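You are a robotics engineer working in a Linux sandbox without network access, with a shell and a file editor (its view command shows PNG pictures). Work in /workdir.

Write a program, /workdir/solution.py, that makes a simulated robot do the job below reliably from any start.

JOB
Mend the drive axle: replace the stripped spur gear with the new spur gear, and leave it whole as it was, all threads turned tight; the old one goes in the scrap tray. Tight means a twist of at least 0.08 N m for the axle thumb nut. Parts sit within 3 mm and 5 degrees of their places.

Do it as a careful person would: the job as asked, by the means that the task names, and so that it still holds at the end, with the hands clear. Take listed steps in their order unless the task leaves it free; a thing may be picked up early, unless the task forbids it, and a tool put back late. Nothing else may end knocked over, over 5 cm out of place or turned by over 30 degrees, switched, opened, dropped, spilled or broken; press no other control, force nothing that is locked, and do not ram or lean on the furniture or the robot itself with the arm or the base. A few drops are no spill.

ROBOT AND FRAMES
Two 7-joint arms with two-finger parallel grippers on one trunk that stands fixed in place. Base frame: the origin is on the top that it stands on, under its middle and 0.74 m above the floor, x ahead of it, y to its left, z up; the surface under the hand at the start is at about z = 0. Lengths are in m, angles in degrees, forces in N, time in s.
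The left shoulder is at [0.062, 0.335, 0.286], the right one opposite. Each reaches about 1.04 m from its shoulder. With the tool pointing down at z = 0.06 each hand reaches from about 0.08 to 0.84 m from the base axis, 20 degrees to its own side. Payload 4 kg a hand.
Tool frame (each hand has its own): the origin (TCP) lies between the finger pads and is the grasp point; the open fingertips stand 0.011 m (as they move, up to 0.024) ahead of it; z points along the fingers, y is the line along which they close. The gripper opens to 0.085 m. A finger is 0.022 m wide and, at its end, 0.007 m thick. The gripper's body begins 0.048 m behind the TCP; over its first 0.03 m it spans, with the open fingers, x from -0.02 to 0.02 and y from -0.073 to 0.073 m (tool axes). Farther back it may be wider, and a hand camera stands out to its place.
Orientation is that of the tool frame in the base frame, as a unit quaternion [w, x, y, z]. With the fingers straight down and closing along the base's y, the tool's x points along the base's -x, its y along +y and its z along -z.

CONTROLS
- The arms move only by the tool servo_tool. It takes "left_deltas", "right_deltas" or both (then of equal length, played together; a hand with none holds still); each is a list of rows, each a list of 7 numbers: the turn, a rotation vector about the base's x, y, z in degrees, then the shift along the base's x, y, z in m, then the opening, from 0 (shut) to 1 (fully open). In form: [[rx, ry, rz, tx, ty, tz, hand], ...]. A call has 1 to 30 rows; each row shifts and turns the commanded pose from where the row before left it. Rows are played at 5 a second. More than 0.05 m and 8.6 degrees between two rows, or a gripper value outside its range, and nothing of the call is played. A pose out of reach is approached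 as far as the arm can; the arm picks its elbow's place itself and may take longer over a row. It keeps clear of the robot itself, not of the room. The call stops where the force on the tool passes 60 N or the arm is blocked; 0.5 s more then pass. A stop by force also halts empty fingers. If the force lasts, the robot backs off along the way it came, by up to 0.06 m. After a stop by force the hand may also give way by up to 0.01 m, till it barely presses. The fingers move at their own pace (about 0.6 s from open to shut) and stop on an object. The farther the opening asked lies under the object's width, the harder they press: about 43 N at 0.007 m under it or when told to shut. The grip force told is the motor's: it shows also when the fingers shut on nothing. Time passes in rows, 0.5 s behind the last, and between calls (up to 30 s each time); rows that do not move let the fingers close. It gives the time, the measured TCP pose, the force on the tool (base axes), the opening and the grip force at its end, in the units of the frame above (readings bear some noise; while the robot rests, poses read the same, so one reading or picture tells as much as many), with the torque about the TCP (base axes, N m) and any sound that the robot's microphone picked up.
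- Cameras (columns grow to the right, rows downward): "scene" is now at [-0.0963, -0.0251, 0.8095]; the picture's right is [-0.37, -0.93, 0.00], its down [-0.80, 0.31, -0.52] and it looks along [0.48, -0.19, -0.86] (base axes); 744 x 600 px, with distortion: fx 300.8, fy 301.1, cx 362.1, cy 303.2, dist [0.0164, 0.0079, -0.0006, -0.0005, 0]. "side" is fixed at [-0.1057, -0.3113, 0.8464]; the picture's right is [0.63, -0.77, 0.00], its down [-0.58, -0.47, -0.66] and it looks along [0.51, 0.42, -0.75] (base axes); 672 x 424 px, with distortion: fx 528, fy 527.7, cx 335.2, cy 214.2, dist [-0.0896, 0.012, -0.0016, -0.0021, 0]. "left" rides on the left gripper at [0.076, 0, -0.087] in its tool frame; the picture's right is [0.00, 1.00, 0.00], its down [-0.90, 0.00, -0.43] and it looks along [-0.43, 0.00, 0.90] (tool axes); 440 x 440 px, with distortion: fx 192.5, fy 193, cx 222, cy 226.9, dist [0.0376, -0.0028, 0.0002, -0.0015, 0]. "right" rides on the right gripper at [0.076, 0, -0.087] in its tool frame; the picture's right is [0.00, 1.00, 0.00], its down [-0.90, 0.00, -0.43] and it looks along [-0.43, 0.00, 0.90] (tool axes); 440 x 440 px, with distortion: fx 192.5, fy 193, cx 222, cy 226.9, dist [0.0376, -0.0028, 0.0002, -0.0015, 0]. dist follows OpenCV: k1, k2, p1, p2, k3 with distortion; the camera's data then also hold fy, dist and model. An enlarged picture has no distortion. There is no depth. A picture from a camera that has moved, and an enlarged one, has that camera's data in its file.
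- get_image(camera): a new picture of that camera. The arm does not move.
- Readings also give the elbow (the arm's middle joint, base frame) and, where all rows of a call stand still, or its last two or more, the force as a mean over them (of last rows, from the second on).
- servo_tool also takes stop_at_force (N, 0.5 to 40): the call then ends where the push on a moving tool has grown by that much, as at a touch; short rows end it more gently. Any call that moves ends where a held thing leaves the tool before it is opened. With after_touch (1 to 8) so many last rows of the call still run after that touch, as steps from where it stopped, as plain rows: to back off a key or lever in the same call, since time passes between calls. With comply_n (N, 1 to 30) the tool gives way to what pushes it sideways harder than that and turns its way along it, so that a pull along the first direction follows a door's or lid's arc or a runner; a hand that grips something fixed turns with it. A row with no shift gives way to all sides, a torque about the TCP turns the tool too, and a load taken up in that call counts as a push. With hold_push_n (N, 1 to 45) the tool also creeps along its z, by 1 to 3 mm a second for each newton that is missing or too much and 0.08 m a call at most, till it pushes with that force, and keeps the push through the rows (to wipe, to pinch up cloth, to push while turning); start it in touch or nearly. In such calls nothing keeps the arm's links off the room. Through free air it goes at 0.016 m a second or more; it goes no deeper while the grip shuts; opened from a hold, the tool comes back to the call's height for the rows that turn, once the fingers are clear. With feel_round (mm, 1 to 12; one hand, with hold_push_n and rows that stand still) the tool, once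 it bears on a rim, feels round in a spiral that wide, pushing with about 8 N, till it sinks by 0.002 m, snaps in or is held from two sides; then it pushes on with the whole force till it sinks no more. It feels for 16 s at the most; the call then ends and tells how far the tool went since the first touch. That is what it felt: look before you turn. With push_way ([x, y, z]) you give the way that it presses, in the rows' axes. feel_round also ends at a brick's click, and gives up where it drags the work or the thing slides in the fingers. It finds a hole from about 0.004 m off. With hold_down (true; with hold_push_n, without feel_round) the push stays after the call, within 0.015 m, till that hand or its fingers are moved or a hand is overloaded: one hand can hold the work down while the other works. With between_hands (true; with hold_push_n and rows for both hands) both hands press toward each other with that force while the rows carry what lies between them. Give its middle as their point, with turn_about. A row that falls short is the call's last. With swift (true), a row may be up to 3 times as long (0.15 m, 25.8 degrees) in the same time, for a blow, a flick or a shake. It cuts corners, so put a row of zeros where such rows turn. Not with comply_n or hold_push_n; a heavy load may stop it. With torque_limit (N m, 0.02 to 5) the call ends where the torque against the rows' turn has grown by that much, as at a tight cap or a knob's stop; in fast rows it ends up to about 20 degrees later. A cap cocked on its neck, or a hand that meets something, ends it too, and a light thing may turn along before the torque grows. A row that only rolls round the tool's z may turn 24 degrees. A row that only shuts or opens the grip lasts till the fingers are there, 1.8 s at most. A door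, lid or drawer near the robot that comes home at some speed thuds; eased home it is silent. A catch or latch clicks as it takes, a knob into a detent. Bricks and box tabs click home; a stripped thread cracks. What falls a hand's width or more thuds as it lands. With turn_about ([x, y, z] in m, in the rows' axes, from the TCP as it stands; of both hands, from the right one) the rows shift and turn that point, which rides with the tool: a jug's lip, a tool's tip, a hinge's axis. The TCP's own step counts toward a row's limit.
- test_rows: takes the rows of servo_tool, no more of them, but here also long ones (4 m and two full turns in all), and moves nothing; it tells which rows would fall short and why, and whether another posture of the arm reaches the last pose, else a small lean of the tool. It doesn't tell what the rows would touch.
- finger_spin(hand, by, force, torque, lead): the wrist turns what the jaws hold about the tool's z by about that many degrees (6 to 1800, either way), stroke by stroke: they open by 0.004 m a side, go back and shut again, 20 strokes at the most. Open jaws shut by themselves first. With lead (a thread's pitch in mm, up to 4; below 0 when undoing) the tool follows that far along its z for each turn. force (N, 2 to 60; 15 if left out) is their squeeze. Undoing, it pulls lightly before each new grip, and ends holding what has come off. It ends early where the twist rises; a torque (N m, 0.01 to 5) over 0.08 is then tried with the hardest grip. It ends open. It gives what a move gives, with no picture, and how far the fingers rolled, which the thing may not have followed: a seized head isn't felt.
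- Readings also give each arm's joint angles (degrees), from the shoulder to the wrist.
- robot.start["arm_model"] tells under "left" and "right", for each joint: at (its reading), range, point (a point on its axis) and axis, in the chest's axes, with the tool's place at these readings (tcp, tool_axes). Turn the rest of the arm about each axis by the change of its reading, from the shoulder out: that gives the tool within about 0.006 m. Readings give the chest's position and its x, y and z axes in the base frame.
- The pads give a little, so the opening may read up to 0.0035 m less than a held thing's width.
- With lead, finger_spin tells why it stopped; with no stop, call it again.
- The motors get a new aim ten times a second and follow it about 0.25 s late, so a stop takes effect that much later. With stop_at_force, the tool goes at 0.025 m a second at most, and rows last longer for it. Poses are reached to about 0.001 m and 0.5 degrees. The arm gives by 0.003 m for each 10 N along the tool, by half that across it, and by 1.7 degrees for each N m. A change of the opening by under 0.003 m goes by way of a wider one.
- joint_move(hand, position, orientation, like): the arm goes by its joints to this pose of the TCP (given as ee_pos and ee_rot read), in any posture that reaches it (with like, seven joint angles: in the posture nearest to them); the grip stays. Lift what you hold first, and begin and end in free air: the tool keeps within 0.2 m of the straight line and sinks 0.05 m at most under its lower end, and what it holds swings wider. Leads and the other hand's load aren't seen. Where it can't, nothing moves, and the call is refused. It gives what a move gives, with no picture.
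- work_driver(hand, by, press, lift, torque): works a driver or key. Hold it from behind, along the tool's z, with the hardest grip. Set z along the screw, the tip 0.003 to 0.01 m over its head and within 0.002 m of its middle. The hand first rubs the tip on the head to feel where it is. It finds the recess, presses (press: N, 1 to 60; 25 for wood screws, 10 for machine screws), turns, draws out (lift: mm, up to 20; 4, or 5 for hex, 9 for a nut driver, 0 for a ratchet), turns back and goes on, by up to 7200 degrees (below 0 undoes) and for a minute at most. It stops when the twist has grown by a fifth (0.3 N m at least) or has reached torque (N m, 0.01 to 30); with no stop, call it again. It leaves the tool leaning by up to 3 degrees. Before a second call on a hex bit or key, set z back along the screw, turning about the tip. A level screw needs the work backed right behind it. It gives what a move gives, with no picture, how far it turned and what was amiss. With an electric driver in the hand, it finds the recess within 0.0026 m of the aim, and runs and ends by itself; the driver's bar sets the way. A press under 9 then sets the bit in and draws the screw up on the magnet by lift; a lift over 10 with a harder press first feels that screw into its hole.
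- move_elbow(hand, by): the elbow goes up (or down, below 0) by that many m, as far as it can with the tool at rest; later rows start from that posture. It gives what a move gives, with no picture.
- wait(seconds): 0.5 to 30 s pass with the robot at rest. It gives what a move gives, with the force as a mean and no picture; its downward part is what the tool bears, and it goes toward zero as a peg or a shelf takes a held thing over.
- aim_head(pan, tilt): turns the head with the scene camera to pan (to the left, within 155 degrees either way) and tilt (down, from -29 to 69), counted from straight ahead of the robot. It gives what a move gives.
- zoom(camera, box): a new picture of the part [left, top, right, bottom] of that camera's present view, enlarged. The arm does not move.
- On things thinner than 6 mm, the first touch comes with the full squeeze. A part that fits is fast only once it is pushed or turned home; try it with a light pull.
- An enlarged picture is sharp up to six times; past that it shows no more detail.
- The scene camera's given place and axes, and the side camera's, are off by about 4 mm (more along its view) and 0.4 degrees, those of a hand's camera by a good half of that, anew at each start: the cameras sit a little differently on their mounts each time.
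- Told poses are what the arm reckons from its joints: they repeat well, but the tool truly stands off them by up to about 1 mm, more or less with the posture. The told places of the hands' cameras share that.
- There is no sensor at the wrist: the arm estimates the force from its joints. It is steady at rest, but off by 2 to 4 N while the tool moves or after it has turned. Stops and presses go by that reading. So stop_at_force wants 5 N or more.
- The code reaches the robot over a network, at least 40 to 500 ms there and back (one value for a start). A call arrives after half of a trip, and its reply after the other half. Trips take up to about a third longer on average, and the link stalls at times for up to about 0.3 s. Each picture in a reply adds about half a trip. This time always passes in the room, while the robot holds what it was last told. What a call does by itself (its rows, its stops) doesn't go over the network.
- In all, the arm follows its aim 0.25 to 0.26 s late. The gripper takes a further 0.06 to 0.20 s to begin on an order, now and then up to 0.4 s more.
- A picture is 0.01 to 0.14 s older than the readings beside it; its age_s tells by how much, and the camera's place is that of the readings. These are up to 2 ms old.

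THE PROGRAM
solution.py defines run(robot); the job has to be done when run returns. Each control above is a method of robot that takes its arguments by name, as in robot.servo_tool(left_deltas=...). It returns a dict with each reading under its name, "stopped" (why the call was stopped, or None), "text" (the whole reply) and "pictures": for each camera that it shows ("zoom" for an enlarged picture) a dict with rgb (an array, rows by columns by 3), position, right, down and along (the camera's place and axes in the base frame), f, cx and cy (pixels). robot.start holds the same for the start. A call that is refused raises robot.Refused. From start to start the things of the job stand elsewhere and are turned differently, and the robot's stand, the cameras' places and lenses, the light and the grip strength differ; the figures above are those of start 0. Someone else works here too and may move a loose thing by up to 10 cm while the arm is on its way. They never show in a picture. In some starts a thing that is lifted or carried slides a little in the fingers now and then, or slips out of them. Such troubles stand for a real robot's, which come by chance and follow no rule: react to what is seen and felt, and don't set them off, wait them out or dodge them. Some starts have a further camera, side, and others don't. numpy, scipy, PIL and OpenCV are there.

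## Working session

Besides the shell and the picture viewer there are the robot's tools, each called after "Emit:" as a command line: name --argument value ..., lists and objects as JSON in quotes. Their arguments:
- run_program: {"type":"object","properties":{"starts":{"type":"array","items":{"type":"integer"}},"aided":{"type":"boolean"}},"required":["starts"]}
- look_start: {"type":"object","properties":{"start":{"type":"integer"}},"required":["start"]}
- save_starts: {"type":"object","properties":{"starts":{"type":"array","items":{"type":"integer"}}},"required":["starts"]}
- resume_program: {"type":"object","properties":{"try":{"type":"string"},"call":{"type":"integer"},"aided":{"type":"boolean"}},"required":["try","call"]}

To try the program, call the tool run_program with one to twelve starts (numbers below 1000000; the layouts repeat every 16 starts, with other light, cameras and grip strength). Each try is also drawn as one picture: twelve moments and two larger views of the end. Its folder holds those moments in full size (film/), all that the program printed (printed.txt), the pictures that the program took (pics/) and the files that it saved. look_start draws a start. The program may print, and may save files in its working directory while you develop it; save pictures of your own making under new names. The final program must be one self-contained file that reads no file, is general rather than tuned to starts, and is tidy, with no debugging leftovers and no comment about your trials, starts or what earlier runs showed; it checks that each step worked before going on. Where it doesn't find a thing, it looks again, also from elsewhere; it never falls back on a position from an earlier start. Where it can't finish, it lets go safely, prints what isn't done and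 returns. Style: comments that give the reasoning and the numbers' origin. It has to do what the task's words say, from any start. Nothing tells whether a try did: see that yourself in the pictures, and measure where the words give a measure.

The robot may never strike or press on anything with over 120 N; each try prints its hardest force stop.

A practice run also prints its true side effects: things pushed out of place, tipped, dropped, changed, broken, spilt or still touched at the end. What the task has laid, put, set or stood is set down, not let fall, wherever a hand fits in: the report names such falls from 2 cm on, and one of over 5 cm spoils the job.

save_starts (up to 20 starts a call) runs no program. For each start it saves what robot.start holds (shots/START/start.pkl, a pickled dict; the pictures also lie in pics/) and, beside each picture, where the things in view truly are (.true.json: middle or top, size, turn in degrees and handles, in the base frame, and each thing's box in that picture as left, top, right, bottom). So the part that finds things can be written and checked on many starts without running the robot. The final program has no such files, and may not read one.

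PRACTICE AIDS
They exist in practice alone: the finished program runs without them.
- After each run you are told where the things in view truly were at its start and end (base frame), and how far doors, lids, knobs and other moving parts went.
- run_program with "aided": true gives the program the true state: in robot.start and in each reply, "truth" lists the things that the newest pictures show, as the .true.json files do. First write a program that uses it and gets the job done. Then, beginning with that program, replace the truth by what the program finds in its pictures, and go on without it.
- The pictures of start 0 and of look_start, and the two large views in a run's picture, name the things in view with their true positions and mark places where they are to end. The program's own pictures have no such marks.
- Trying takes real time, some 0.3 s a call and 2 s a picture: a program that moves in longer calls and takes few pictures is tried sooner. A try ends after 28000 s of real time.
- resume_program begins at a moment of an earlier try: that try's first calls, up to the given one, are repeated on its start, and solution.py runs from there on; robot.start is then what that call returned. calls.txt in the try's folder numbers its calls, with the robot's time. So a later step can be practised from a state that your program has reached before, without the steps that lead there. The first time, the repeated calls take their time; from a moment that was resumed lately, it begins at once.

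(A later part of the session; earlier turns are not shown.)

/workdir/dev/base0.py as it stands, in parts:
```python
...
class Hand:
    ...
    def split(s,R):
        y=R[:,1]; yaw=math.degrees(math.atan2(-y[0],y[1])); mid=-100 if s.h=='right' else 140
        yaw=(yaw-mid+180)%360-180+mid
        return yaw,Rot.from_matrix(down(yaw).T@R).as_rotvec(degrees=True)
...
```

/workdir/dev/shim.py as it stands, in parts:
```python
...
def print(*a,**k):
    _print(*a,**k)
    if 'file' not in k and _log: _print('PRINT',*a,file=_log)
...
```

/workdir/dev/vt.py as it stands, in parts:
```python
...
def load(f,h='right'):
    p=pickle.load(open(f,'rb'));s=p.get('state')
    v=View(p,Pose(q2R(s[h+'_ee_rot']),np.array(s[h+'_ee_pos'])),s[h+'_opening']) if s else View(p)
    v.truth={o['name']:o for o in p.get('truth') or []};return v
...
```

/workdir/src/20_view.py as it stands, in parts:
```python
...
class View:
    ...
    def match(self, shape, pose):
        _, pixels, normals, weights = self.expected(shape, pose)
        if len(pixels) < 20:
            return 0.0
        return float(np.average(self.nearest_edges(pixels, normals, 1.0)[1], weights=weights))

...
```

```bash
cd /workdir; cat dev/shim.py dev/lg.sh; ls runs | tail -15; ls runs/018_start16 | head -30
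```

```text
# ---- dev shim
import base64,sys,pickle,traceback,time
np.set_printoptions(precision=2,suppress=True,linewidth=220)
_log=None
def LOG(*a):
    print(*a,file=_log or sys.stdout)
class Proxy:
    def __init__(s,r): s._r=r;s.start=r.start;s.Refused=r.Refused;s.last=r.start;s.n=0;s.truth={};s.job=None
    def __getattr__(s,name):
        def call(**kw):
            s.n+=1
            try: r=getattr(s._r,name)(**kw)
            except s.Refused as e: LOG('  !REFUSED',name,e);s.n-=1;raise
            h=s.job.arm.side if s.job and s.job.arm else 'left'
            if name=='zoom':
                z=dict(r['pictures']['zoom']);z['camera']=kw['camera'];z['truth']=r.get('truth')
                z['state']={k:v for k,v in s.last.items() if k not in('pictures','arm_model')}
                j=s.job
                if j and j.arm: z['mount']=j.arm.mount;z['axle']=tuple(j.axle);z['head_error']=j.head_error
                who=sys._getframe(3).f_code.co_name
                z['rgb']=None;pickle.dump(z,open(f'v{s.n:03d}_{who}.pkl','wb'));cv2.imwrite(f'v{s.n:03d}_{who}.png',r['pictures']['zoom']['rgb'][:,:,::-1])
                LOG(f'  #{s.n} zoom',kw['camera'],who)
                for o in r.get('truth') or []:
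                    if 'centre' in o:
                        t=(o['centre'],o.get('yaw'),o.get('tilt'))
                        if s.truth.get(o['name'])!=t and any(k in o['name'] for k in('gear','hub','wheel','cone','axle','tray')): LOG('      TRUE',o['name'],*t)
                        s.truth[o['name']]=t
            elif name=='test_rows':
                s.n-=0
                if 'short' in r['text']: LOG(f'  #{s.n} test',r['text'][:150])
            elif 'clock' in r:
                s.last=r;h=kw.get('hand',h)
                extra=[l for l in r['text'].split('\n') if not l.startswith(('clock','left_','right_','chest','head','stopped')) and 'joints allow' not in l]
                fr=sys._getframe(1);who=fr.f_code.co_name if fr.f_code.co_name!='play' else fr.f_back.f_code.co_name
                LOG(f'  #{s.n} {who} t',r['clock'],np.array(r[h+'_ee_pos'])*1000,'F',r[h+'_contact_force'],'o',r[h+'_opening'],'g',r[h+'_grasp_force'],'j',np.round(r[h+'_joint angles']).astype(int),'|',(r['stopped'] or '')[:150],[e[:200] for e in extra] or '')
            return r
        return call
_run=run;_init=Job.__init__
def _init2(self,robot): _init(self,robot);robot.job=self
Job.__init__=_init2
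_print=print
def print(*a,**k):
    _print(*a,**k)
    if 'file' not in k and _log: _print('PRINT',*a,file=_log)
def run(robot):
    global _log
    _log=open('log.txt','w',buffering=1)
    try: _run(Proxy(robot))
    except Exception: print(traceback.format_exc()[-900:])
_persist=Job.persist;_steps=Job.steps;RESUME=None
_P=[NUT,CONE,WHEEL,HUB,OLD_GEAR,NEW_GEAR]
def _t(p): return None if p is None else (p.axes.tolist(),p.origin.tolist())
def _u(p): return None if p is None else Pose(np.array(p[0]),np.array(p[1]))
def _persist2(j,step,*parts):
    j.k=getattr(j,'k',-1)+1
    if j.arm:
        st=dict(k=j.k,centre=j.centre.tolist(),first=base64.b64encode(cv2.imencode('.jpg',j.first_view.rgb,[1,95])[1]).decode(),side=j.arm.side,mount=j.arm.mount.tolist(),he=j.head_error.tolist(),axle=_t(j.axle),tray=_t(j.tray),
            loose={p.name:_t(v) for p,v in j.loose.items()},spins={p.name:j.spins[p.shape] for p in _P if p.shape in j.spins})
        open(f'state{j.k:02d}_call{j.robot.n}.py','w').write(f'RESUME={st!r}\nRESUME["n"]={j.robot.n}\n')
    return _persist(j,step,*parts)
def _steps2(j):
    s=_steps(j);r=RESUME
    if not r: return s
    j.k=r['k']-1;j.arm=[a for a in j.arms if a.side==r['side']][0];j.arm.mount=np.array(r['mount']);j.head_error=np.array(r['he']);j.axle=_u(r['axle']);j.tray=_u(r['tray'])
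    j.arm.grip=min(j.arm.opening,WIDEST);j.robot.n=r['n']+4
    for p in _P:
        if p.name in r['loose']: j.loose[p]=_u(r['loose'][p.name])
        if p.name in r['spins']: j.spins[p.shape]=r['spins'][p.name]
    j.centre=np.array(r['centre']);v=j.survey();j.first_view=View(dict(rgb=cv2.imdecode(np.frombuffer(base64.b64decode(r['first']),'uint8'),1),f=v.f,cx=v.centre[0],cy=v.centre[1],position=v.eye,right=v.axes[:,0],down=v.axes[:,1],along=v.axes[:,2]))
    return s[r['k']:]
Job.persist=_persist2;Job.steps=_steps2;_run2=run
def run(robot):
    if RESUME:
        r=robot.wait(seconds=0.5);r['pictures']={c:robot.get_image(camera=c)['pictures'][c] for c in('left','right','scene')}
        r['arm_model']=robot.start.get('arm_model') or ARM_MODEL;robot.start=r
    _run2(robot)
ARM_MODEL={'left': {'at': [17.08, 8.26, -21.79, 82.94, 2.95, 89.14, 140.94], 'range': [[-175.0, 175.0], [-126.0, 126.0], [-175.0, 175.0], [2.0, 145.0], [-175.0, 175.0], [-117.0, 117.0], [-175.0, 175.0]], 'point': [[0.06, 0.33, -0.1283], [0.0616, 0.3351, 0.0], [0.0923, 0.3324, 0.2082], [0.1172, 0.3185, 0.4168], [0.2759, 0.1833, 0.4149], [0.3585, 0.1169, 0.4137], [0.3588, 0.1161, 0.2463]], 'axis': [[0.0, 0.0, -1.0], [0.2937, 0.9559, 0.0], [0.1373, -0.0422, 0.9896], [0.6238, 0.7798, -0.0533], [0.7805, -0.6251, -0.0107], [0.6251, 0.7805, -0.0018], [0.0022, -0.0041, -1.0]], 'slides': [False, False, False, False, False, False, False], 'tcp': [0.3591, 0.1155, 0.1042], 'tool_axes': [[-1.0, -0.0064, -0.0022], [-0.0064, 1.0, -0.0041], [0.0022, -0.0041, -1.0]]}, 'right': {'at': [-11.24, 16.89, -46.0, 85.71, 12.12, 82.5, 144.77], 'range': [[-175.0, 175.0], [-126.0, 126.0], [-175.0, 175.0], [2.0, 145.0], [-175.0, 175.0], [-117.0, 117.0], [-175.0, 175.0]], 'point': [[0.06, -0.33, -0.1283], [0.059, -0.3353, 0.0],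 [0.1177, -0.3534, 0.2013], [0.1742, -0.3602, 0.404], [0.3398, -0.2361, 0.3783], [0.4256, -0.1756, 0.3645], [0.4256, -0.1753, 0.1971]], 'axis': [[0.0, 0.0, 1.0], [0.195, 0.9808, 0.0], [-0.2849, 0.0566, -0.9569], [-0.5397, 0.8155, 0.209], [-0.8112, -0.5701, 0.1297], [-0.5749, 0.8182, 0.0008], [-0.0002, -0.0011, 1.0]], 'slides': [False, False, False, False, False, False, False], 'tcp': [0.4256, -0.1751, 0.055], 'tool_axes': [[-1.0, 0.0023, -0.0002], [0.0023, 1.0, 0.0011], [0.0002, 0.0011, -1.0]]}}
#!/bin/bash
# lg.sh run pattern before after count
grep -v " rest t\| settle t\| zoom \|^tray" runs/$1/log.txt | sed 's/ j \[[^]]*\]//; s/; the commanded pose.*//; s/stopped in row/row/; s/(left hand): //; s/the force on the tool changed by as much as was asked/TOUCH/; s/  */ /g' | grep -m${5:-1} -B${3:-10} -A${4:-5} "$2" | cut -c1-${W:-170}
015_start6
016_start3
017_start3
018_start16
018_start17
018_start21
018_start23
018_start24
018_start25
018_start26
018_start27
018_start28
018_start29
018_start30
018_start31
calls.txt
film
film.png
log.txt
pics
printed.txt
solution.py
state01_call24.py
state02_call24.py
state03_call80.py
state04_call103.py
state05_call127.py
state06_call151.py
state07_call183.py
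state08_call224.py
state09_call259.py
state10_call300.py
state11_call334.py
state12_call427.py
state13_call431.py
v005_find_axle.pkl
v005_find_axle.png
v006_survey.pkl
v006_survey.png
v012_calibrate.pkl
v012_calibrate.png
v015_calibrate.pkl
v015_calibrate.png
v018_calibrate.pkl
v018_calibrate.png
```

```bash
cd /workdir; for r in runs/018_*; do echo "== $r $(grep -c '^  #' $r/log.txt) calls; feel $(grep -c ' feel t' $r/log.txt); spins $(grep -c ' spin t' $r/log.txt)"; grep "^PRINT" $r/log.txt | cut -c1-150; python - $r <<'E'
import sys,re
L=open(sys.argv[1]+'/log.txt').read().split('\n')
def mn(p):
    v=[(float(m.group(2)),m.group(1)) for l in L for m in [re.match(p,l)] if m]
    return sorted(v)[:2]
print('  hold',mn(r'hold ([a-z ]+) (\d\.\d+)'),'on_axle',mn(r'on_axle ([a-z ]+) (\d\.\d+)'),'scr',mn(r'(scrapped) (\d\.\d+)'),'tray',mn(r'(tray) (\d\.\d+)')[:1])
pk=[(max(float(x) for x in re.findall(r'\((\d\.\d+),',l)),l[5:15]) for l in L if l.startswith('pick')]
print('  pick',sorted(pk)[:2])
E
done
```

```text
== runs/018_start16 414 calls; feel 0; spins 7
PRINT The axle is mended and the stripped gear lies in the scrap tray.
  hold [(0.58, 'thumb nut'), (0.62, 'thumb nut')] on_axle [(0.75, 'thumb nut'), (0.77, 'thumb nut')] scr [(0.84, 'scrapped'), (0.85, 'scrapped')] tray [(0.44, 'tray')]
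  pick [(0.78, 'thumb nut '), (0.79, 'thumb nut ')]
== runs/018_start17 417 calls; feel 2; spins 7
PRINT The axle is mended and the stripped gear lies in the scrap tray.
  hold [(0.55, 'thumb nut'), (0.57, 'thumb nut')] on_axle [(0.72, 'thumb nut'), (0.73, 'drive hub')] scr [(0.82, 'scrapped'), (0.82, 'scrapped')] tray [(0.83, 'tray')]
  pick [(0.8, 'thumb nut '), (0.8, 'thumb nut ')]
== runs/018_start21 402 calls; feel 0; spins 7
PRINT The axle is mended and the stripped gear lies in the scrap tray.
  hold [(0.55, 'thumb nut'), (0.56, 'drive hub')] on_axle [(0.75, 'thumb nut'), (0.75, 'thumb nut')] scr [(0.82, 'scrapped'), (0.83, 'scrapped')] tray [(0.42, 'tray')]
  pick [(0.76, 'thumb nut '), (0.79, 'thumb nut ')]
== runs/018_start23 397 calls; feel 0; spins 7
PRINT The axle is mended and the stripped gear lies in the scrap tray.
  hold [(0.46, 'thumb nut'), (0.54, 'thumb nut')] on_axle [(0.73, 'thumb nut'), (0.75, 'thumb nut')] scr [(0.82, 'scrapped'), (0.82, 'scrapped')] tray [(0.79, 'tray')]
  pick [(0.8, 'thumb nut '), (0.81, 'thrust con')]
== runs/018_start24 448 calls; feel 0; spins 7
PRINT Trying again: the arm did not get there (stopped in row 14 (left hand): the held thing left the tool; the commanded pose is now the measured one
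PRINT The axle is mended and the stripped gear lies in the scrap tray.
  hold [(0.41, 'thumb nut'), (0.49, 'thumb nut')] on_axle [(0.21, 'new gear'), (0.25, 'new gear')] scr [(0.8, 'scrapped'), (0.8, 'scrapped')] tray [(0.82, 'tray')]
  pick [(0.71, 'thumb nut '), (0.76, 'drive hub ')]
== runs/018_start25 441 calls; feel 2; spins 7
PRINT Trying again: the arm did not get there (stopped in row 7 (left hand): the held thing left the tool; the commanded pose is now the measured one)
PRINT The axle is mended and the stripped gear lies in the scrap tray.
  hold [(0.57, 'drive hub'), (0.58, 'thumb nut')] on_axle [(0.14, 'foam wheel'), (0.14, 'foam wheel')] scr [(0.81, 'scrapped'), (0.81, 'scrapped')] tray [(0.8, 'tray')]
  pick [(0.78, 'thumb nut '), (0.78, 'thumb nut ')]
== runs/018_start26 405 calls; feel 2; spins 7
PRINT The axle is mended and the stripped gear lies in the scrap tray.
  hold [(0.43, 'drive hub'), (0.5, 'thumb nut')] on_axle [(0.71, 'drive hub'), (0.73, 'thumb nut')] scr [(0.82, 'scrapped'), (0.84, 'scrapped')] tray [(0.42, 'tray')]
  pick [(0.77, 'thumb nut '), (0.78, 'thumb nut ')]
== runs/018_start27 426 calls; feel 1; spins 7
PRINT The axle is mended and the stripped gear lies in the scrap tray.
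  hold [(0.55, 'thumb nut'), (0.58, 'drive hub')] on_axle [(0.68, 'thumb nut'), (0.68, 'thumb nut')] scr [(0.82, 'scrapped'), (0.83, 'scrapped')] tray [(0.43, 'tray')]
  pick [(0.75, 'thumb nut '), (0.75, 'thumb nut ')]
== runs/018_start28 407 calls; feel 2; spins 7
PRINT The axle is mended and the stripped gear lies in the scrap tray.
  hold [(0.51, 'thumb nut'), (0.59, 'thumb nut')] on_axle [(0.74, 'drive hub'), (0.74, 'thumb nut')] scr [(0.83, 'scrapped'), (0.84, 'scrapped')] tray [(0.46, 'tray')]
  pick [(0.78, 'thumb nut '), (0.82, 'thumb nut ')]
== runs/018_start29 419 calls; feel 3; spins 7
PRINT The axle is mended and the stripped gear lies in the scrap tray.
  hold [(0.47, 'drive hub'), (0.51, 'thumb nut')] on_axle [(0.71, 'drive hub'), (0.75, 'thumb nut')] scr [(0.82, 'scrapped'), (0.83, 'scrapped')] tray [(0.43, 'tray')]
  pick [(0.77, 'drive hub '), (0.77, 'thumb nut ')]
== runs/018_start30 425 calls; feel 0; spins 7
PRINT The axle is mended and the stripped gear lies in the scrap tray.
  hold [(0.55, 'thumb nut'), (0.56, 'drive hub')] on_axle [(0.73, 'thumb nut'), (0.73, 'thumb nut')] scr [(0.82, 'scrapped'), (0.84, 'scrapped')] tray [(0.65, 'tray')]
  pick [(0.77, 'thumb nut '), (0.8, 'drive hub ')]
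== runs/018_start31 418 calls; feel 1; spins 7
PRINT The axle is mended and the stripped gear lies in the scrap tray.
  hold [(0.57, 'thumb nut'), (0.59, 'drive hub')] on_axle [(0.75, 'thumb nut'), (0.75, 'thumb nut')] scr [(0.8, 'scrapped'), (0.82, 'scrapped')] tray [(0.77, 'tray')]
  pick [(0.82, 'thumb nut '), (0.82, 'thumb nut ')]
```

```bash
cd /workdir; for s in 16 30 17; do echo == $s; grep " spin t\|^on_axle thumb\|^slide_on thumb" runs/018_start$s/log.txt | sed 's/ j \[[^]]*\]//; s/  */ /g' | cut -c1-330; done
```

```text
== 16
on_axle thumb nut 0.81 [ 0.07 -0.64 0.9 ] -0.1
 #39 spin t 146.7 [376.7 -69.8 144.8] F [0.0, -0.9, -0.4] o 0.0276 g 0.0 | ['fingers rolled: -801.0', 'strokes: 6']
on_axle thumb nut 0.79 [ 0.13 -0.53 2.39] 1.52
 #55 spin t 256.9 [376.9 -70.4 145. ] F [-1.3, 2.8, -1.0] o 0.0276 g 0.0 | ['fingers rolled: -900.0', 'strokes: 6']
on_axle thumb nut 0.75 [ 0.15 -0.43 4.43] 3.7
 #67 spin t 320.0 [376.4 -70. 151.9] F [-0.3, -0.2, -1.4] o 0.0176 g 36.9 | it has come off its thread and is still held ['fingers rolled: -620.0', 'strokes: 4']
slide_on thumb nut 0.4 [-0.05 -0.24]
on_axle thumb nut 0.77 [ 0.01 -0.35 5.36] 4.88
on_axle thumb nut 0.79 [ 0.03 -0.39 5.43] 4.87
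 #381 spin t 902.6 [376.9 -69.9 143.9] F [1.9, -0.2, 3.3] o 0.0264 g 0.1 | ['fingers rolled: 900.0', 'strokes: 6']
on_axle thumb nut 0.78 [ 0.31 -0.64 3.64] 2.44
 #396 spin t 988.0 [376.8 -69.6 142.6] F [2.4, 0.1, 0.1] o 0.0264 g 0.0 | ['fingers rolled: 900.0', 'strokes: 6']
on_axle thumb nut 0.78 [ 0.29 -0.58 2.1 ] 0.97
 #410 spin t 1041.1 [377. -69.6 141.4] F [2.4, 1.8, -0.7] o 0.0264 g 0.2 | the twist at the wrist rose to the torque asked for ['fingers rolled: 351.0', 'strokes: 4']
on_axle thumb nut 0.82 [ 0.29 -0.69 0.94] -0.33
 #422 spin t 1071.1 [377.5 -70. 139.9] F [0.0, -0.7, -1.2] o 0.0264 g 0.1 | the twist at the wrist rose to the torque asked for ['fingers rolled: 2.0', 'strokes: 2']
on_axle thumb nut 0.8 [ 0.28 -0.61 0.87] -0.28
== 30
on_axle thumb nut 0.79 [-0.1 -0.53 0.8 ] -0.02
 #38 spin t 148.4 [175.3 4.7 144.1] F [-0.7, -0.6, -0.8] o 0.0276 g 0.0 | ['fingers rolled: -810.0', 'strokes: 5']
on_axle thumb nut 0.78 [ 0.29 -0.49 3.11] 2.13
 #54 spin t 249.2 [174.7 5. 145.1] F [-1.8, -0.7, 0.6] o 0.0264 g 0.1 | ['fingers rolled: -810.0', 'strokes: 5']
on_axle thumb nut 0.74 [ 0.01 -0.12 3.98] 3.79
 #68 spin t 328.3 [174.3 4.8 152. ] F [-1.1, 2.0, -1.1] o 0.0173 g 41.1 | it has come off its thread and is still held ['fingers rolled: -630.0', 'strokes: 4']
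slide_on thumb nut -0.5 [-1.49 0.02]
on_axle thumb nut 0.76 [ 0.39 -0.73 6.49] 5.07
on_axle thumb nut 0.73 [ 0.16 -0.12 5.42] 5.13
 #396 spin t 1009.0 [174.6 5. 144.7] F [2.6, 3.8, -1.4] o 0.0264 g 0.0 | ['fingers rolled: 900.0', 'strokes: 6']
on_axle thumb nut 0.76 [-0.02 -0.24 3.22] 2.85
 #411 spin t 1097.2 [174.6 4.9 141.8] F [1.7, 3.0, -1.2] o 0.0271 g 0.0 | ['fingers rolled: 900.0', 'strokes: 6']
on_axle thumb nut 0.75 [-0.17 -0.03 1.17] 1.22
 #424 spin t 1151.5 [175.3 5.3 141.6] F [2.1, 1.8, -0.2] o 0.0269 g 0.2 | the twist at the wrist rose to the torque asked for ['fingers rolled: 339.0', 'strokes: 4']
on_axle thumb nut 0.73 [ 0.05 -0.23 0.43] 0.03
 #433 spin t 1179.5 [175. 5. 141.7] F [1.3, 1.3, -0.1] o 0.0264 g 0.1 | the twist at the wrist rose to the torque asked for ['fingers rolled: 2.0', 'strokes: 2']
on_axle thumb nut 0.77 [ 0.06 -0.15 0.61] 0.33
== 17
on_axle thumb nut 0.8 [ 0.1 -0.26 1.25] 0.77
 #39 spin t 132.9 [276.9 -69.9 144.2] F [-1.0, 0.5, -2.0] o 0.0264 g 0.0 | ['fingers rolled: -801.0', 'strokes: 6']
on_axle thumb nut 0.79 [-0.35 -0.35 2.25] 1.97
 #55 spin t 237.9 [276.5 -70.8 144.9] F [0.2, -0.5, 1.3] o 0.0271 g 0.1 | ['fingers rolled: -900.0', 'strokes: 6']
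on_axle thumb nut 0.78 [ 0.2 -0.23 4.12] 3.63
 #70 spin t 300.2 [276.7 -69.6 152.7] F [0.7, 2.3, 1.5] o 0.0172 g 44.4 | it has come off its thread and is still held ['fingers rolled: -620.0', 'strokes: 4']
slide_on thumb nut 0.8 [-0.72 -1.33]
on_axle thumb nut 0.8 [ 0.16 -0.72 6.03] 4.81
on_axle thumb nut 0.78 [ 0.19 -0.75 6.1 ] 4.81
 #384 spin t 792.7 [277.1 -70.2 144.3] F [-2.4, 2.9, -1.7] o 0.0271 g 0.1 | ['fingers rolled: 900.0', 'strokes: 6']
on_axle thumb nut 0.78 [ 0.21 -0.32 3.66] 3.0
 #397 spin t 871.8 [276. -70. 142.] F [-1.4, 3.0, -3.0] o 0.0264 g 0.0 | ['fingers rolled: 900.0', 'strokes: 6']
on_axle thumb nut 0.72 [-0.16 0.01 1.1 ] 1.24
 #412 spin t 922.0 [277.1 -69.8 141.6] F [-0.6, 0.8, 0.1] o 0.0264 g 0.1 | the twist at the wrist rose to the torque asked for ['fingers rolled: 360.0', 'strokes: 4']
on_axle thumb nut 0.76 [ 0.12 -0.29 1.05] 0.51
 #425 spin t 950.0 [276.7 -69.9 141.9] F [-1.1, 0.7, 0.3] o 0.0264 g 0.1 | the twist at the wrist rose to the torque asked for ['fingers rolled: 1.0', 'strokes: 2']
on_axle thumb nut 0.78 [ 0.12 -0.13 0.71] 0.42
```

```bash
cd /workdir; for r in runs/018_*; do echo "$r: $(grep '^on_axle' $r/log.txt | sed 's/on_axle //; s/\[.*\]//' | awk '{printf "%s:%s ", substr($2,1,3), $NF}')"; done; grep -h "^slide_on" runs/018_*/log.txt | awk '{print $3,$4}' | sort | awk '{a[$1]=a[$1]" "$2} END{for(k in a) print k, a[k]}'
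```

```text
runs/018_start16: nut:-0.1 nut:1.52 nut:3.7 con:-0.16 whe:-0.86 hub:-0.56 gea:-0.14 gea:-0.24 hub:-0.23 whe:-1.06 con:0.68 nut:4.88 nut:4.87 nut:2.44 nut:0.97 nut:-0.33 nut:-0.28 
runs/018_start17: nut:0.77 nut:1.97 nut:3.63 con:0.51 whe:0.14 hub:-0.03 gea:0.33 gea:0.13 hub:0.38 whe:2.19 con:1.02 nut:4.81 nut:4.81 nut:3.0 nut:1.24 nut:0.51 nut:0.42 
runs/018_start21: nut:-0.37 nut:1.74 nut:4.18 con:0.12 whe:-0.55 hub:-0.34 gea:-0.45 gea:-0.94 hub:-1.9 whe:-2.72 con:-0.65 nut:4.29 nut:4.28 nut:2.91 nut:0.82 nut:-0.15 nut:-0.04 
runs/018_start23: nut:-0.05 nut:2.15 nut:3.98 con:0.09 whe:-0.08 hub:-0.53 gea:0.39 gea:0.84 hub:0.07 whe:0.92 con:0.49 nut:4.92 nut:4.91 nut:2.93 nut:1.35 nut:0.06 nut:-0.24 
runs/018_start24: nut:0.64 nut:2.43 nut:4.09 con:0.01 whe:-0.14 hub:0.04 gea:0.46 gea:12.53 gea:12.61 gea:-0.25 hub:-0.0 whe:0.05 con:0.35 nut:5.22 nut:5.24 nut:3.31 nut:1.33 nut:0.47 nut:0.68 
runs/018_start25: nut:0.19 nut:2.03 nut:3.84 con:-0.17 whe:-0.18 hub:-0.21 gea:0.0 gea:0.69 hub:-1.24 whe:4.64 whe:4.69 whe:-1.22 con:-0.74 nut:4.66 nut:4.65 nut:2.93 nut:0.92 nut:0.09 nut:-0.04 
runs/018_start26: nut:0.05 nut:2.09 nut:4.23 con:0.49 whe:-0.27 hub:0.23 gea:-0.15 gea:0.15 hub:-0.91 whe:-2.04 con:0.15 nut:5.29 nut:5.2 nut:3.34 nut:0.95 nut:-0.03 nut:0.23 
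runs/018_start27: nut:-0.11 nut:1.72 nut:3.67 con:0.14 whe:-0.98 hub:-0.35 gea:-0.47 gea:0.28 hub:-1.65 whe:-1.92 con:-0.68 nut:4.77 nut:4.78 nut:3.01 nut:1.26 nut:0.21 nut:-0.05 
runs/018_start28: nut:0.58 nut:2.11 nut:4.29 con:0.38 whe:0.24 hub:0.45 gea:0.78 gea:0.62 hub:0.16 whe:2.01 con:0.27 nut:4.93 nut:4.92 nut:3.06 nut:1.2 nut:0.74 nut:0.1 
runs/018_start29: nut:0.45 nut:2.38 nut:4.24 con:0.58 whe:0.09 hub:1.29 gea:0.54 gea:0.33 hub:-0.88 whe:-0.43 con:0.08 nut:5.23 nut:5.13 nut:3.31 nut:1.68 nut:0.34 nut:0.13 
runs/018_start30: nut:-0.02 nut:2.13 nut:3.79 con:0.3 whe:0.31 hub:-0.25 gea:0.76 gea:1.22 hub:0.36 whe:-0.26 con:0.68 nut:5.07 nut:5.13 nut:2.85 nut:1.22 nut:0.03 nut:0.33 
runs/018_start31: nut:0.27 nut:2.12 nut:3.56 con:0.4 whe:-0.26 hub:0.32 gea:0.45 gea:0.32 hub:0.14 whe:-0.48 con:-0.56 nut:5.06 nut:4.91 nut:2.88 nut:0.96 nut:-0.16 nut:0.3 
wheel  -0.0 -0.1 -0.2 -0.2 -0.4 -0.6 0.1 0.1 0.2 0.3 0.3 1.5 5.6 5.6 6.0 6.0 6.4 6.4
nut  -0.1 -0.5 -0.5 0.0 0.1 0.4 0.4 0.4 0.5 0.6 0.8 0.9 4.5
gear  3.9 35.7 4.8 5.2 5.4 5.8 5.8 5.9 6.1 6.2 6.4 60.2 60.6 7.1 7.3
hub  -0.0 -0.1 -0.1 -0.2 -0.3 -0.3 -0.4 -0.6 -0.7 0.1 0.1 0.4 49.8
cone  -0.0 -0.0 -0.1 -0.2 -0.2 -0.3 -0.3 -0.3 -0.4 -0.4 0.0 0.1 23.2 8.7
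```

View /workdir/runs/018_start24/film.png

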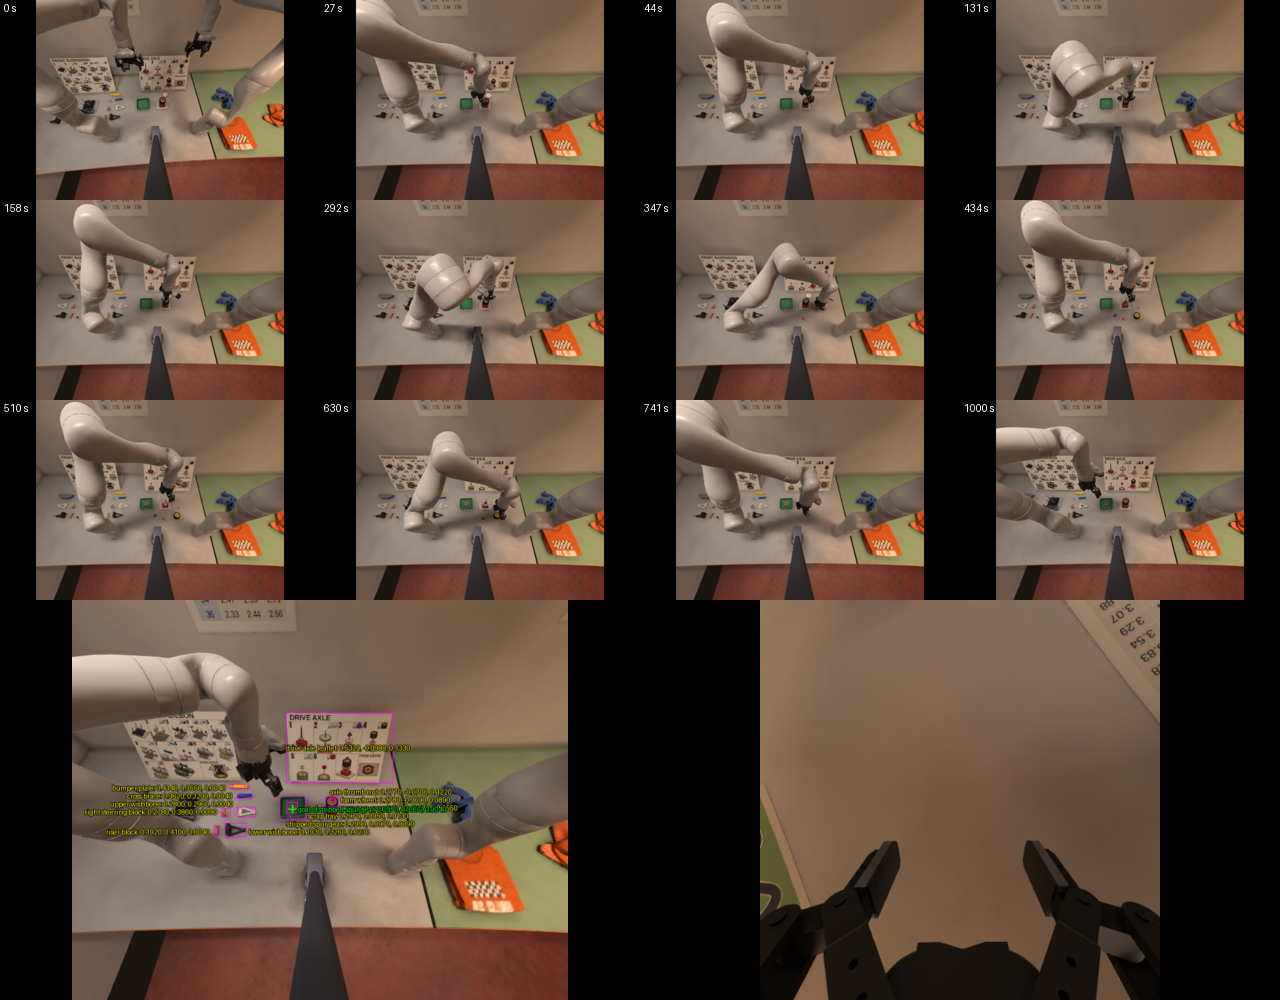

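```bash
cd /workdir; for r in runs/018_*; do echo "== $r"; grep "^sighted" $r/log.txt | tr '\n' ';'; echo; grep "TRUE scrap tray" $r/log.txt | cut -c12-80 | tr '\n' ';'; echo; grep "TRUE new" $r/log.txt | head -3| cut -c12-80 | tr '\n' ';'; echo; done; cat runs/018_start24/printed.txt | cut -c1-600
```

```text
== runs/018_start16
sighted new gear [262.  31.  -0.] 1;
scrap tray [0.397, 0.095, 0.013] -87.0 0;
new spur gear [0.26, 0.032, 0.005] 86.0 0;new spur gear [0.378, -0.068, 0.16] 90.0 1;new spur gear [0.378, -0.069, 0.139] 90.0 1;
== runs/018_start17
sighted new gear [ 274. -209.   -0.] 1;
scrap tray [0.297, 0.095, 0.013] -87.0 0;
new spur gear [0.275, -0.211, 0.005] 56.0 0;new spur gear [0.277, -0.07, 0.161] 45.0 0;new spur gear [0.278, -0.069, 0.139] 45.0 0;
== runs/018_start21
sighted new gear [ 437. -196.    0.] 1;
scrap tray [0.397, 0.045, 0.013] -87.0 0;
new spur gear [0.436, -0.196, 0.005] 55.0 0;new spur gear [0.377, -0.12, 0.16] 135.0 1;new spur gear [0.377, -0.121, 0.139] 135.0 1;
== runs/018_start23
sighted new gear [ 364. -111.   -0.] 1;
scrap tray [0.297, 0.095, 0.013] -87.0 0;
new spur gear [0.363, -0.112, 0.005] 64.0 0;new spur gear [0.277, -0.07, 0.161] 45.0 1;new spur gear [0.277, -0.069, 0.139] 45.0 1;
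== runs/018_start24
sighted new gear [ 384. -107.    0.] 1;sighted new gear [ 332. -112.   -0.] 1;
scrap tray [0.297, 0.095, 0.013] -87.0 0;
new spur gear [0.384, -0.107, 0.005] 16.0 0;new spur gear [0.331, -0.112, 0.005] 41.0 2;new spur gear [0.277, -0.072, 0.158] 45.0 2;
== runs/018_start25
sighted new gear [ 189. -159.    0.] 1;sighted foam wheel [ 186. -106.    0.] 1;
scrap tray [0.297, 0.095, 0.013] -87.0 0;
new spur gear [0.191, -0.159, 0.005] 93.0 0;new spur gear [0.276, -0.07, 0.16] 90.0 1;new spur gear [0.276, -0.071, 0.139] 90.0 1;
== runs/018_start26
sighted new gear [257. -64.  -0.] 1;
scrap tray [0.397, 0.095, 0.013] -87.0 0;
new spur gear [0.256, -0.064, 0.005] -128.0 0;new spur gear [0.377, -0.07, 0.159] -135.0 1;new spur gear [0.378, -0.071, 0.139] -135.0 1;
== runs/018_start27
sighted new gear [ 216. -324.    0.] 1;
scrap tray [0.297, -0.005, 0.013] -87.0 0;
new spur gear [0.216, -0.323, 0.005] -113.0 0;new spur gear [0.278, -0.17, 0.16] -135.0 1;new spur gear [0.277, -0.171, 0.139] -135.0 0;
== runs/018_start28
sighted new gear [ 303. -245.    0.] 1;
scrap tray [0.183, -0.185, 0.013] -164.0 0;
new spur gear [0.304, -0.244, 0.005] 160.0 0;new spur gear [0.275, -0.12, 0.161] 180.0 2;new spur gear [0.275, -0.12, 0.139] -180.0 1;
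== runs/018_start29
sighted new gear [250. -65.   0.] 1;
scrap tray [0.397, 0.095, 0.013] -87.0 0;
new spur gear [0.25, -0.065, 0.005] -175.0 0;new spur gear [0.377, -0.07, 0.16] -179.0 1;new spur gear [0.378, -0.071, 0.14] 180.0 1;
== runs/018_start30
sighted new gear [317. -78.  -0.] 1;
scrap tray [0.124, -0.085, 0.013] 37.0 0;
new spur gear [0.317, -0.078, 0.005] -38.0 0;new spur gear [0.175, 0.006, 0.159] -45.0 1;new spur gear [0.175, 0.005, 0.138] -45.0 1;
== runs/018_start31
sighted new gear [ 197. -214.   -0.] 1;
scrap tray [0.297, 0.095, 0.013] -87.0 0;
new spur gear [0.198, -0.213, 0.005] -38.0 0;new spur gear [0.277, -0.07, 0.16] -45.0 1;new spur gear [0.277, -0.07, 0.139] -45.0 1;
Trying again: the arm did not get there (stopped in row 14 (left hand): the held thing left the tool; the commanded pose is now the measured one).
The axle is mended and the stripped gear lies in the scrap tray.
```

Emit:
save_starts --starts '[16,17,21,23,24,25,26,27,28,29,30,31]'

```text
shots/16: start.pkl, pics/000_scene.true.json, pics/000_right.true.json, pics/000_left.true.json, pics/000_side.true.json
shots/17: start.pkl, pics/000_scene.true.json, pics/000_right.true.json, pics/000_left.true.json, pics/000_side.true.json
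shots/21: start.pkl, pics/000_scene.true.json, pics/000_right.true.json, pics/000_left.true.json, pics/000_side.true.json
shots/23: start.pkl, pics/000_scene.true.json, pics/000_right.true.json, pics/000_left.true.json, pics/000_side.true.json
shots/24: start.pkl, pics/000_scene.true.json, pics/000_right.true.json, pics/000_left.true.json, pics/000_side.true.json
shots/25: start.pkl, pics/000_scene.true.json, pics/000_right.true.json, pics/000_left.true.json, pics/000_side.true.json
shots/26: start.pkl, pics/000_scene.true.json, pics/000_right.true.json, pics/000_left.true.json, pics/000_side.true.json
shots/27: start.pkl, pics/000_scene.true.json, pics/000_right.true.json, pics/000_left.true.json, pics/000_side.true.json
shots/28: start.pkl, pics/000_scene.true.json, pics/000_right.true.json, pics/000_left.true.json, pics/000_side.true.json
shots/29: start.pkl, pics/000_scene.true.json, pics/000_right.true.json, pics/000_left.true.json, pics/000_side.true.json
shots/30: start.pkl, pics/000_scene.true.json, pics/000_right.true.json, pics/000_left.true.json, pics/000_side.true.json
shots/31: start.pkl, pics/000_scene.true.json, pics/000_right.true.json, pics/000_left.true.json, pics/000_side.true.json
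```

```bash
cd /workdir; python - <<'E'
import json,glob,re,numpy as np
for s in [16,17,21,23,24,25,26,27,28,29,30,31]:
    T={}
    for f in glob.glob(f'shots/{s}/pics/*.true.json'):
        d=json.load(open(f)); d=d if isinstance(d,list) else d.get('things',d)
        for o in d:
            if 'centre' in o: T[o['name']]=o['centre']
    L=open(f'runs/018_start{s}/log.txt').read()
    out=[]
    for n,c in T.items():
        m=re.search(r'TRUE '+n+r' (\[[^]]*\])',L)
        if m:
            d=np.linalg.norm(np.array(eval(m.group(1)))-c)
            if d>0.002: out.append((n,round(d,3)))
    print(s,len(T),out)
E
```

```text
16 13 []
17 8 []
21 11 []
23 7 []
24 12 []
25 10 []
26 9 []
27 7 []
28 7 []
29 14 []
30 7 []
31 7 []
```

```bash
cd /workdir; python - <<'E'
import json,glob,re,numpy as np
for r in sorted(glob.glob('runs/0*_start*')):
    try: L=open(r+'/log.txt').read()
    except: continue
    last={};out=[]
    for m in re.finditer(r'TRUE ([a-z ]+) (\[[^]]*\])',L):
        n,c=m.group(1),np.array(eval(m.group(2)))
        if n in last and c[2]<0.02 and last[n][2]<0.02 and np.linalg.norm(c-last[n])>0.004: out.append((n,round(float(np.linalg.norm(c-last[n])),3)))
        last[n]=c
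    if out: print(r,out)
E
W=150 dev/lg.sh 018_start24 "PRINT Trying" 22 40
```

```text
runs/018_start24 [('new spur gear', 0.053)]
runs/018_start25 [('foam wheel', 0.103)]
 #171 move t 458.6 [305.1 89.9 177.7] F [-0.1, -2.1, -0.9] o 0.0475 g 38.8 | 
 TRUE stripped spur gear [0.3, 0.095, 0.161] -13.0 0
 #174 move t 461.7 [303.3 92.5 177.3] F [2.4, -1.7, -0.8] o 0.0475 g 38.4 | 
 #175 move t 463.2 [302.8 92.1 63.4] F [0.8, -1.7, 1.6] o 0.0475 g 38.9 | 
 #176 move t 468.0 [303.7 91.7 27.8] F [0.1, -0.2, 1.8] o 0.0475 g 38.6 | row 21 TOUCH
 #179 move t 472.5 [303.3 91.7 178.7] F [-0.2, 1.0, -1.6] o 0.0615 g 0.1 | 
 #181 move t 473.9 [242.8 151.6 220.8] F [-0.8, 0.3, -1.0] o 0.0615 g 0.0 | 
 TRUE stripped spur gear [0.299, 0.097, 0.009] -13.0 0
scrapped 0.8 [ 0.56 -1.68 4. ]
===== put on the new gear
choose 0.0 [(-105, 0, 0.0)] 1
 #187 move t 482.0 [ 383.7 -108.4 178.1] F [-2.7, 3.2, 0.3] o 0.0755 g 0.0 | 
 #188 move t 483.4 [ 384.3 -108.5 92.1] F [-1.7, 3.8, 0.7] o 0.0755 g 0.0 | 
pick new gear [(0.88, 0, 59), (0.35, 21, -35), (0.32, 25, -157), (0.42, 17, -54), (0.23, 90, 16), (0.18, 90, -167), (0.18, 90, -135)]
choose 0.0 [(-105, 0, 0.0)] 1
 #193 move t 488.6 [ 383.2 -108.4 36.4] F [-2.0, 2.0, -0.5] o 0.0615 g 0.0 | 
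pick new gear [(0.86, 0, 64)]
 #196 move t 490.6 [ 383.1 -107.6 37. ] F [-2.0, 1.0, -0.6] o 0.0615 g 0.1 | 
 #199 move t 494.9 [ 383.8 -106.8 23.2] F [-0.3, 0.1, 0.5] o 0.0615 g 0.1 | 
 #201 move t 497.1 [ 383.6 -106.8 38. ] F [0.4, 0.5, -0.9] o 0.048 g 39.8 | 
 #202 move t 498.8 [ 383.6 -106.9 178.3] F [0.2, 1.5, -2.9] o 0.048 g 40.5 | 
 #203 move t 502.1 [298.1 -76.3 177.4] F [1.7, 1.2, -1.4] o 0.0375 g 0.1 | row 14 the held thing left the tool
PRINT Trying again: the arm did not get there (row 14 the held thing left the tool
 #206 move t 505.4 [276.6 -69.3 177.8] F [1.4, 0.2, -1.9] o 0.0447 g 0.1 | 
 TRUE new spur gear [0.331, -0.112, 0.005] 41.0 2
on_axle new gear 0.21 [ 0.21 -0.36 13.61] 12.53
 #210 move t 510.3 [276.7 -69.5 178.1] F [1.5, 0.4, -2.3] o 0.0848 g 0.2 | 
on_axle new gear 0.25 [-0.4 0.22 11.63] 12.61
 #214 move t 514.7 [276.5 -70.2 228.3] F [1.8, 0.5, -2.7] o 0.0848 g 0.0 | 
 #215 take_posture t 518.9 [225.9 22. 855.5] F [-1.1, 2.4, -0.7] o 0.0848 g 0.0 | 
sighted new gear [ 332. -112. -0.] 1
 #218 take_posture t 527.1 [276.4 -69.2 227.5] F [0.8, 0.3, -0.4] o 0.0848 g 0.0 | 
 #219 move t 528.1 [276.9 -70.2 178.5] F [0.8, 0.6, -0.8] o 0.0848 g 0.1 | 
choose 0.0 [(0, 0, 0.0)] 1
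 #222 move t 530.5 [ 332. -112.7 177.8] F [-0.1, 0.6, -1.9] o 0.0755 g 0.0 | 
 #223 move t 531.8 [ 332. -112.3 91.5] F [0.2, -0.1, -0.9] o 0.0755 g 0.1 | 
pick new gear [(0.87, 0, -14), (0.4, 18, 159), (0.3, 21, -177), (0.35, 23, 4), (0.2, 90, 45), (0.21, 90, -135), (0.17, 90, 1)]
choose 0.0 [(0, 0, 0.0)] 1
 #228 move t 537.2 [ 330.5 -111.6 37.1] F [1.3, -1.1, -1.9] o 0.0615 g 0.0 | 
pick new gear [(0.84, 0, -19)]
 #231 move t 539.2 [ 330.7 -111.8 36.8] F [0.9, 0.3, -2.0] o 0.0615 g 0.1 | 
 #235 move t 544.7 [ 330.7 -110.8 23.4] F [1.1, 0.4, 1.4] o 0.0615 g 0.1 | 
 #237 move t 547.0 [ 330.8 -111.4 39. ] F [0.2, 1.2, 0.2] o 0.048 g 40.7 | 
 #238 move t 548.8 [ 330.4 -110.6 178.3] F [0.9, 1.4, -0.5] o 0.048 g 41.0 | 
 #239 move t 550.0 [276.2 -70.9 179.1] F [-0.5, 1.7, 0.2] o 0.048 g 40.9 | 
 TRUE new spur gear [0.277, -0.072, 0.158] 45.0 2
hold new gear 0.78 [ 1.61 0.81 24.47] was [-0.61 -1.45 26.29] axis [ 1.12 -0.91] False
 #241 move t 552.3 [276.8 -67.8 158.8] F [1.0, 0.6, 1.6] o 0.048 g 40.5 | 
 TRUE new spur gear [0.277, -0.068, 0.138] 45.0 2
hold new gear 0.76 [ 1.19 0.8 25.12] was [ 1.61 0.81 24.47] axis [ 1.11 -0.98] False
 #243 move t 554.1 [277.2 -67.6 158.8] F [0.3, 1.2, 1.9] o 0.048 g 41.0 | 
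 #247 move t 564.2 [276.4 -68.7 100.4] F [-1.0, -3.3, 1.9] o 0.048 g 40.7 | 
 #248 move t 566.8 [276.3 -68.8 80.4] F [-1.2, -2.2, 0.6] o 0.048 g 41.1 | 
 TRUE new spur gear [0.277, -0.069, 0.059] 45.0 2
hold new gear 0.67 [ 1.36 0.84 24.96] was [ 1.19 0.8 25.12] axis [ 1.11 -1.15] False
slide_on new gear 5.4 [-0.46 -0.7 ]
 #252 move t 571.7 [275.9 -68.1 178.7] F [-0.3, 2.4, -2.5] o 0.0615 g 0.0 | 
 #253 move t 572.5 [276.3 -69.1 177.9] F [-0.4, 1.7, -1.0] o 0.0615 g 0.0 | 
 TRUE new spur gear [0.277, -0.07, 0.055] 43.0 0
on_axle new gear 0.83 [ 0.18 -0.09 0.19] -0.25
===== put on the drive hub
choose 0.0 [(0, 0, 0.0)] 1
 #260 move t 580.8 [188.4 19.2 177.5] F [-0.3, 1.9, -1.5] o 0.0452 g 0.2 | 
```

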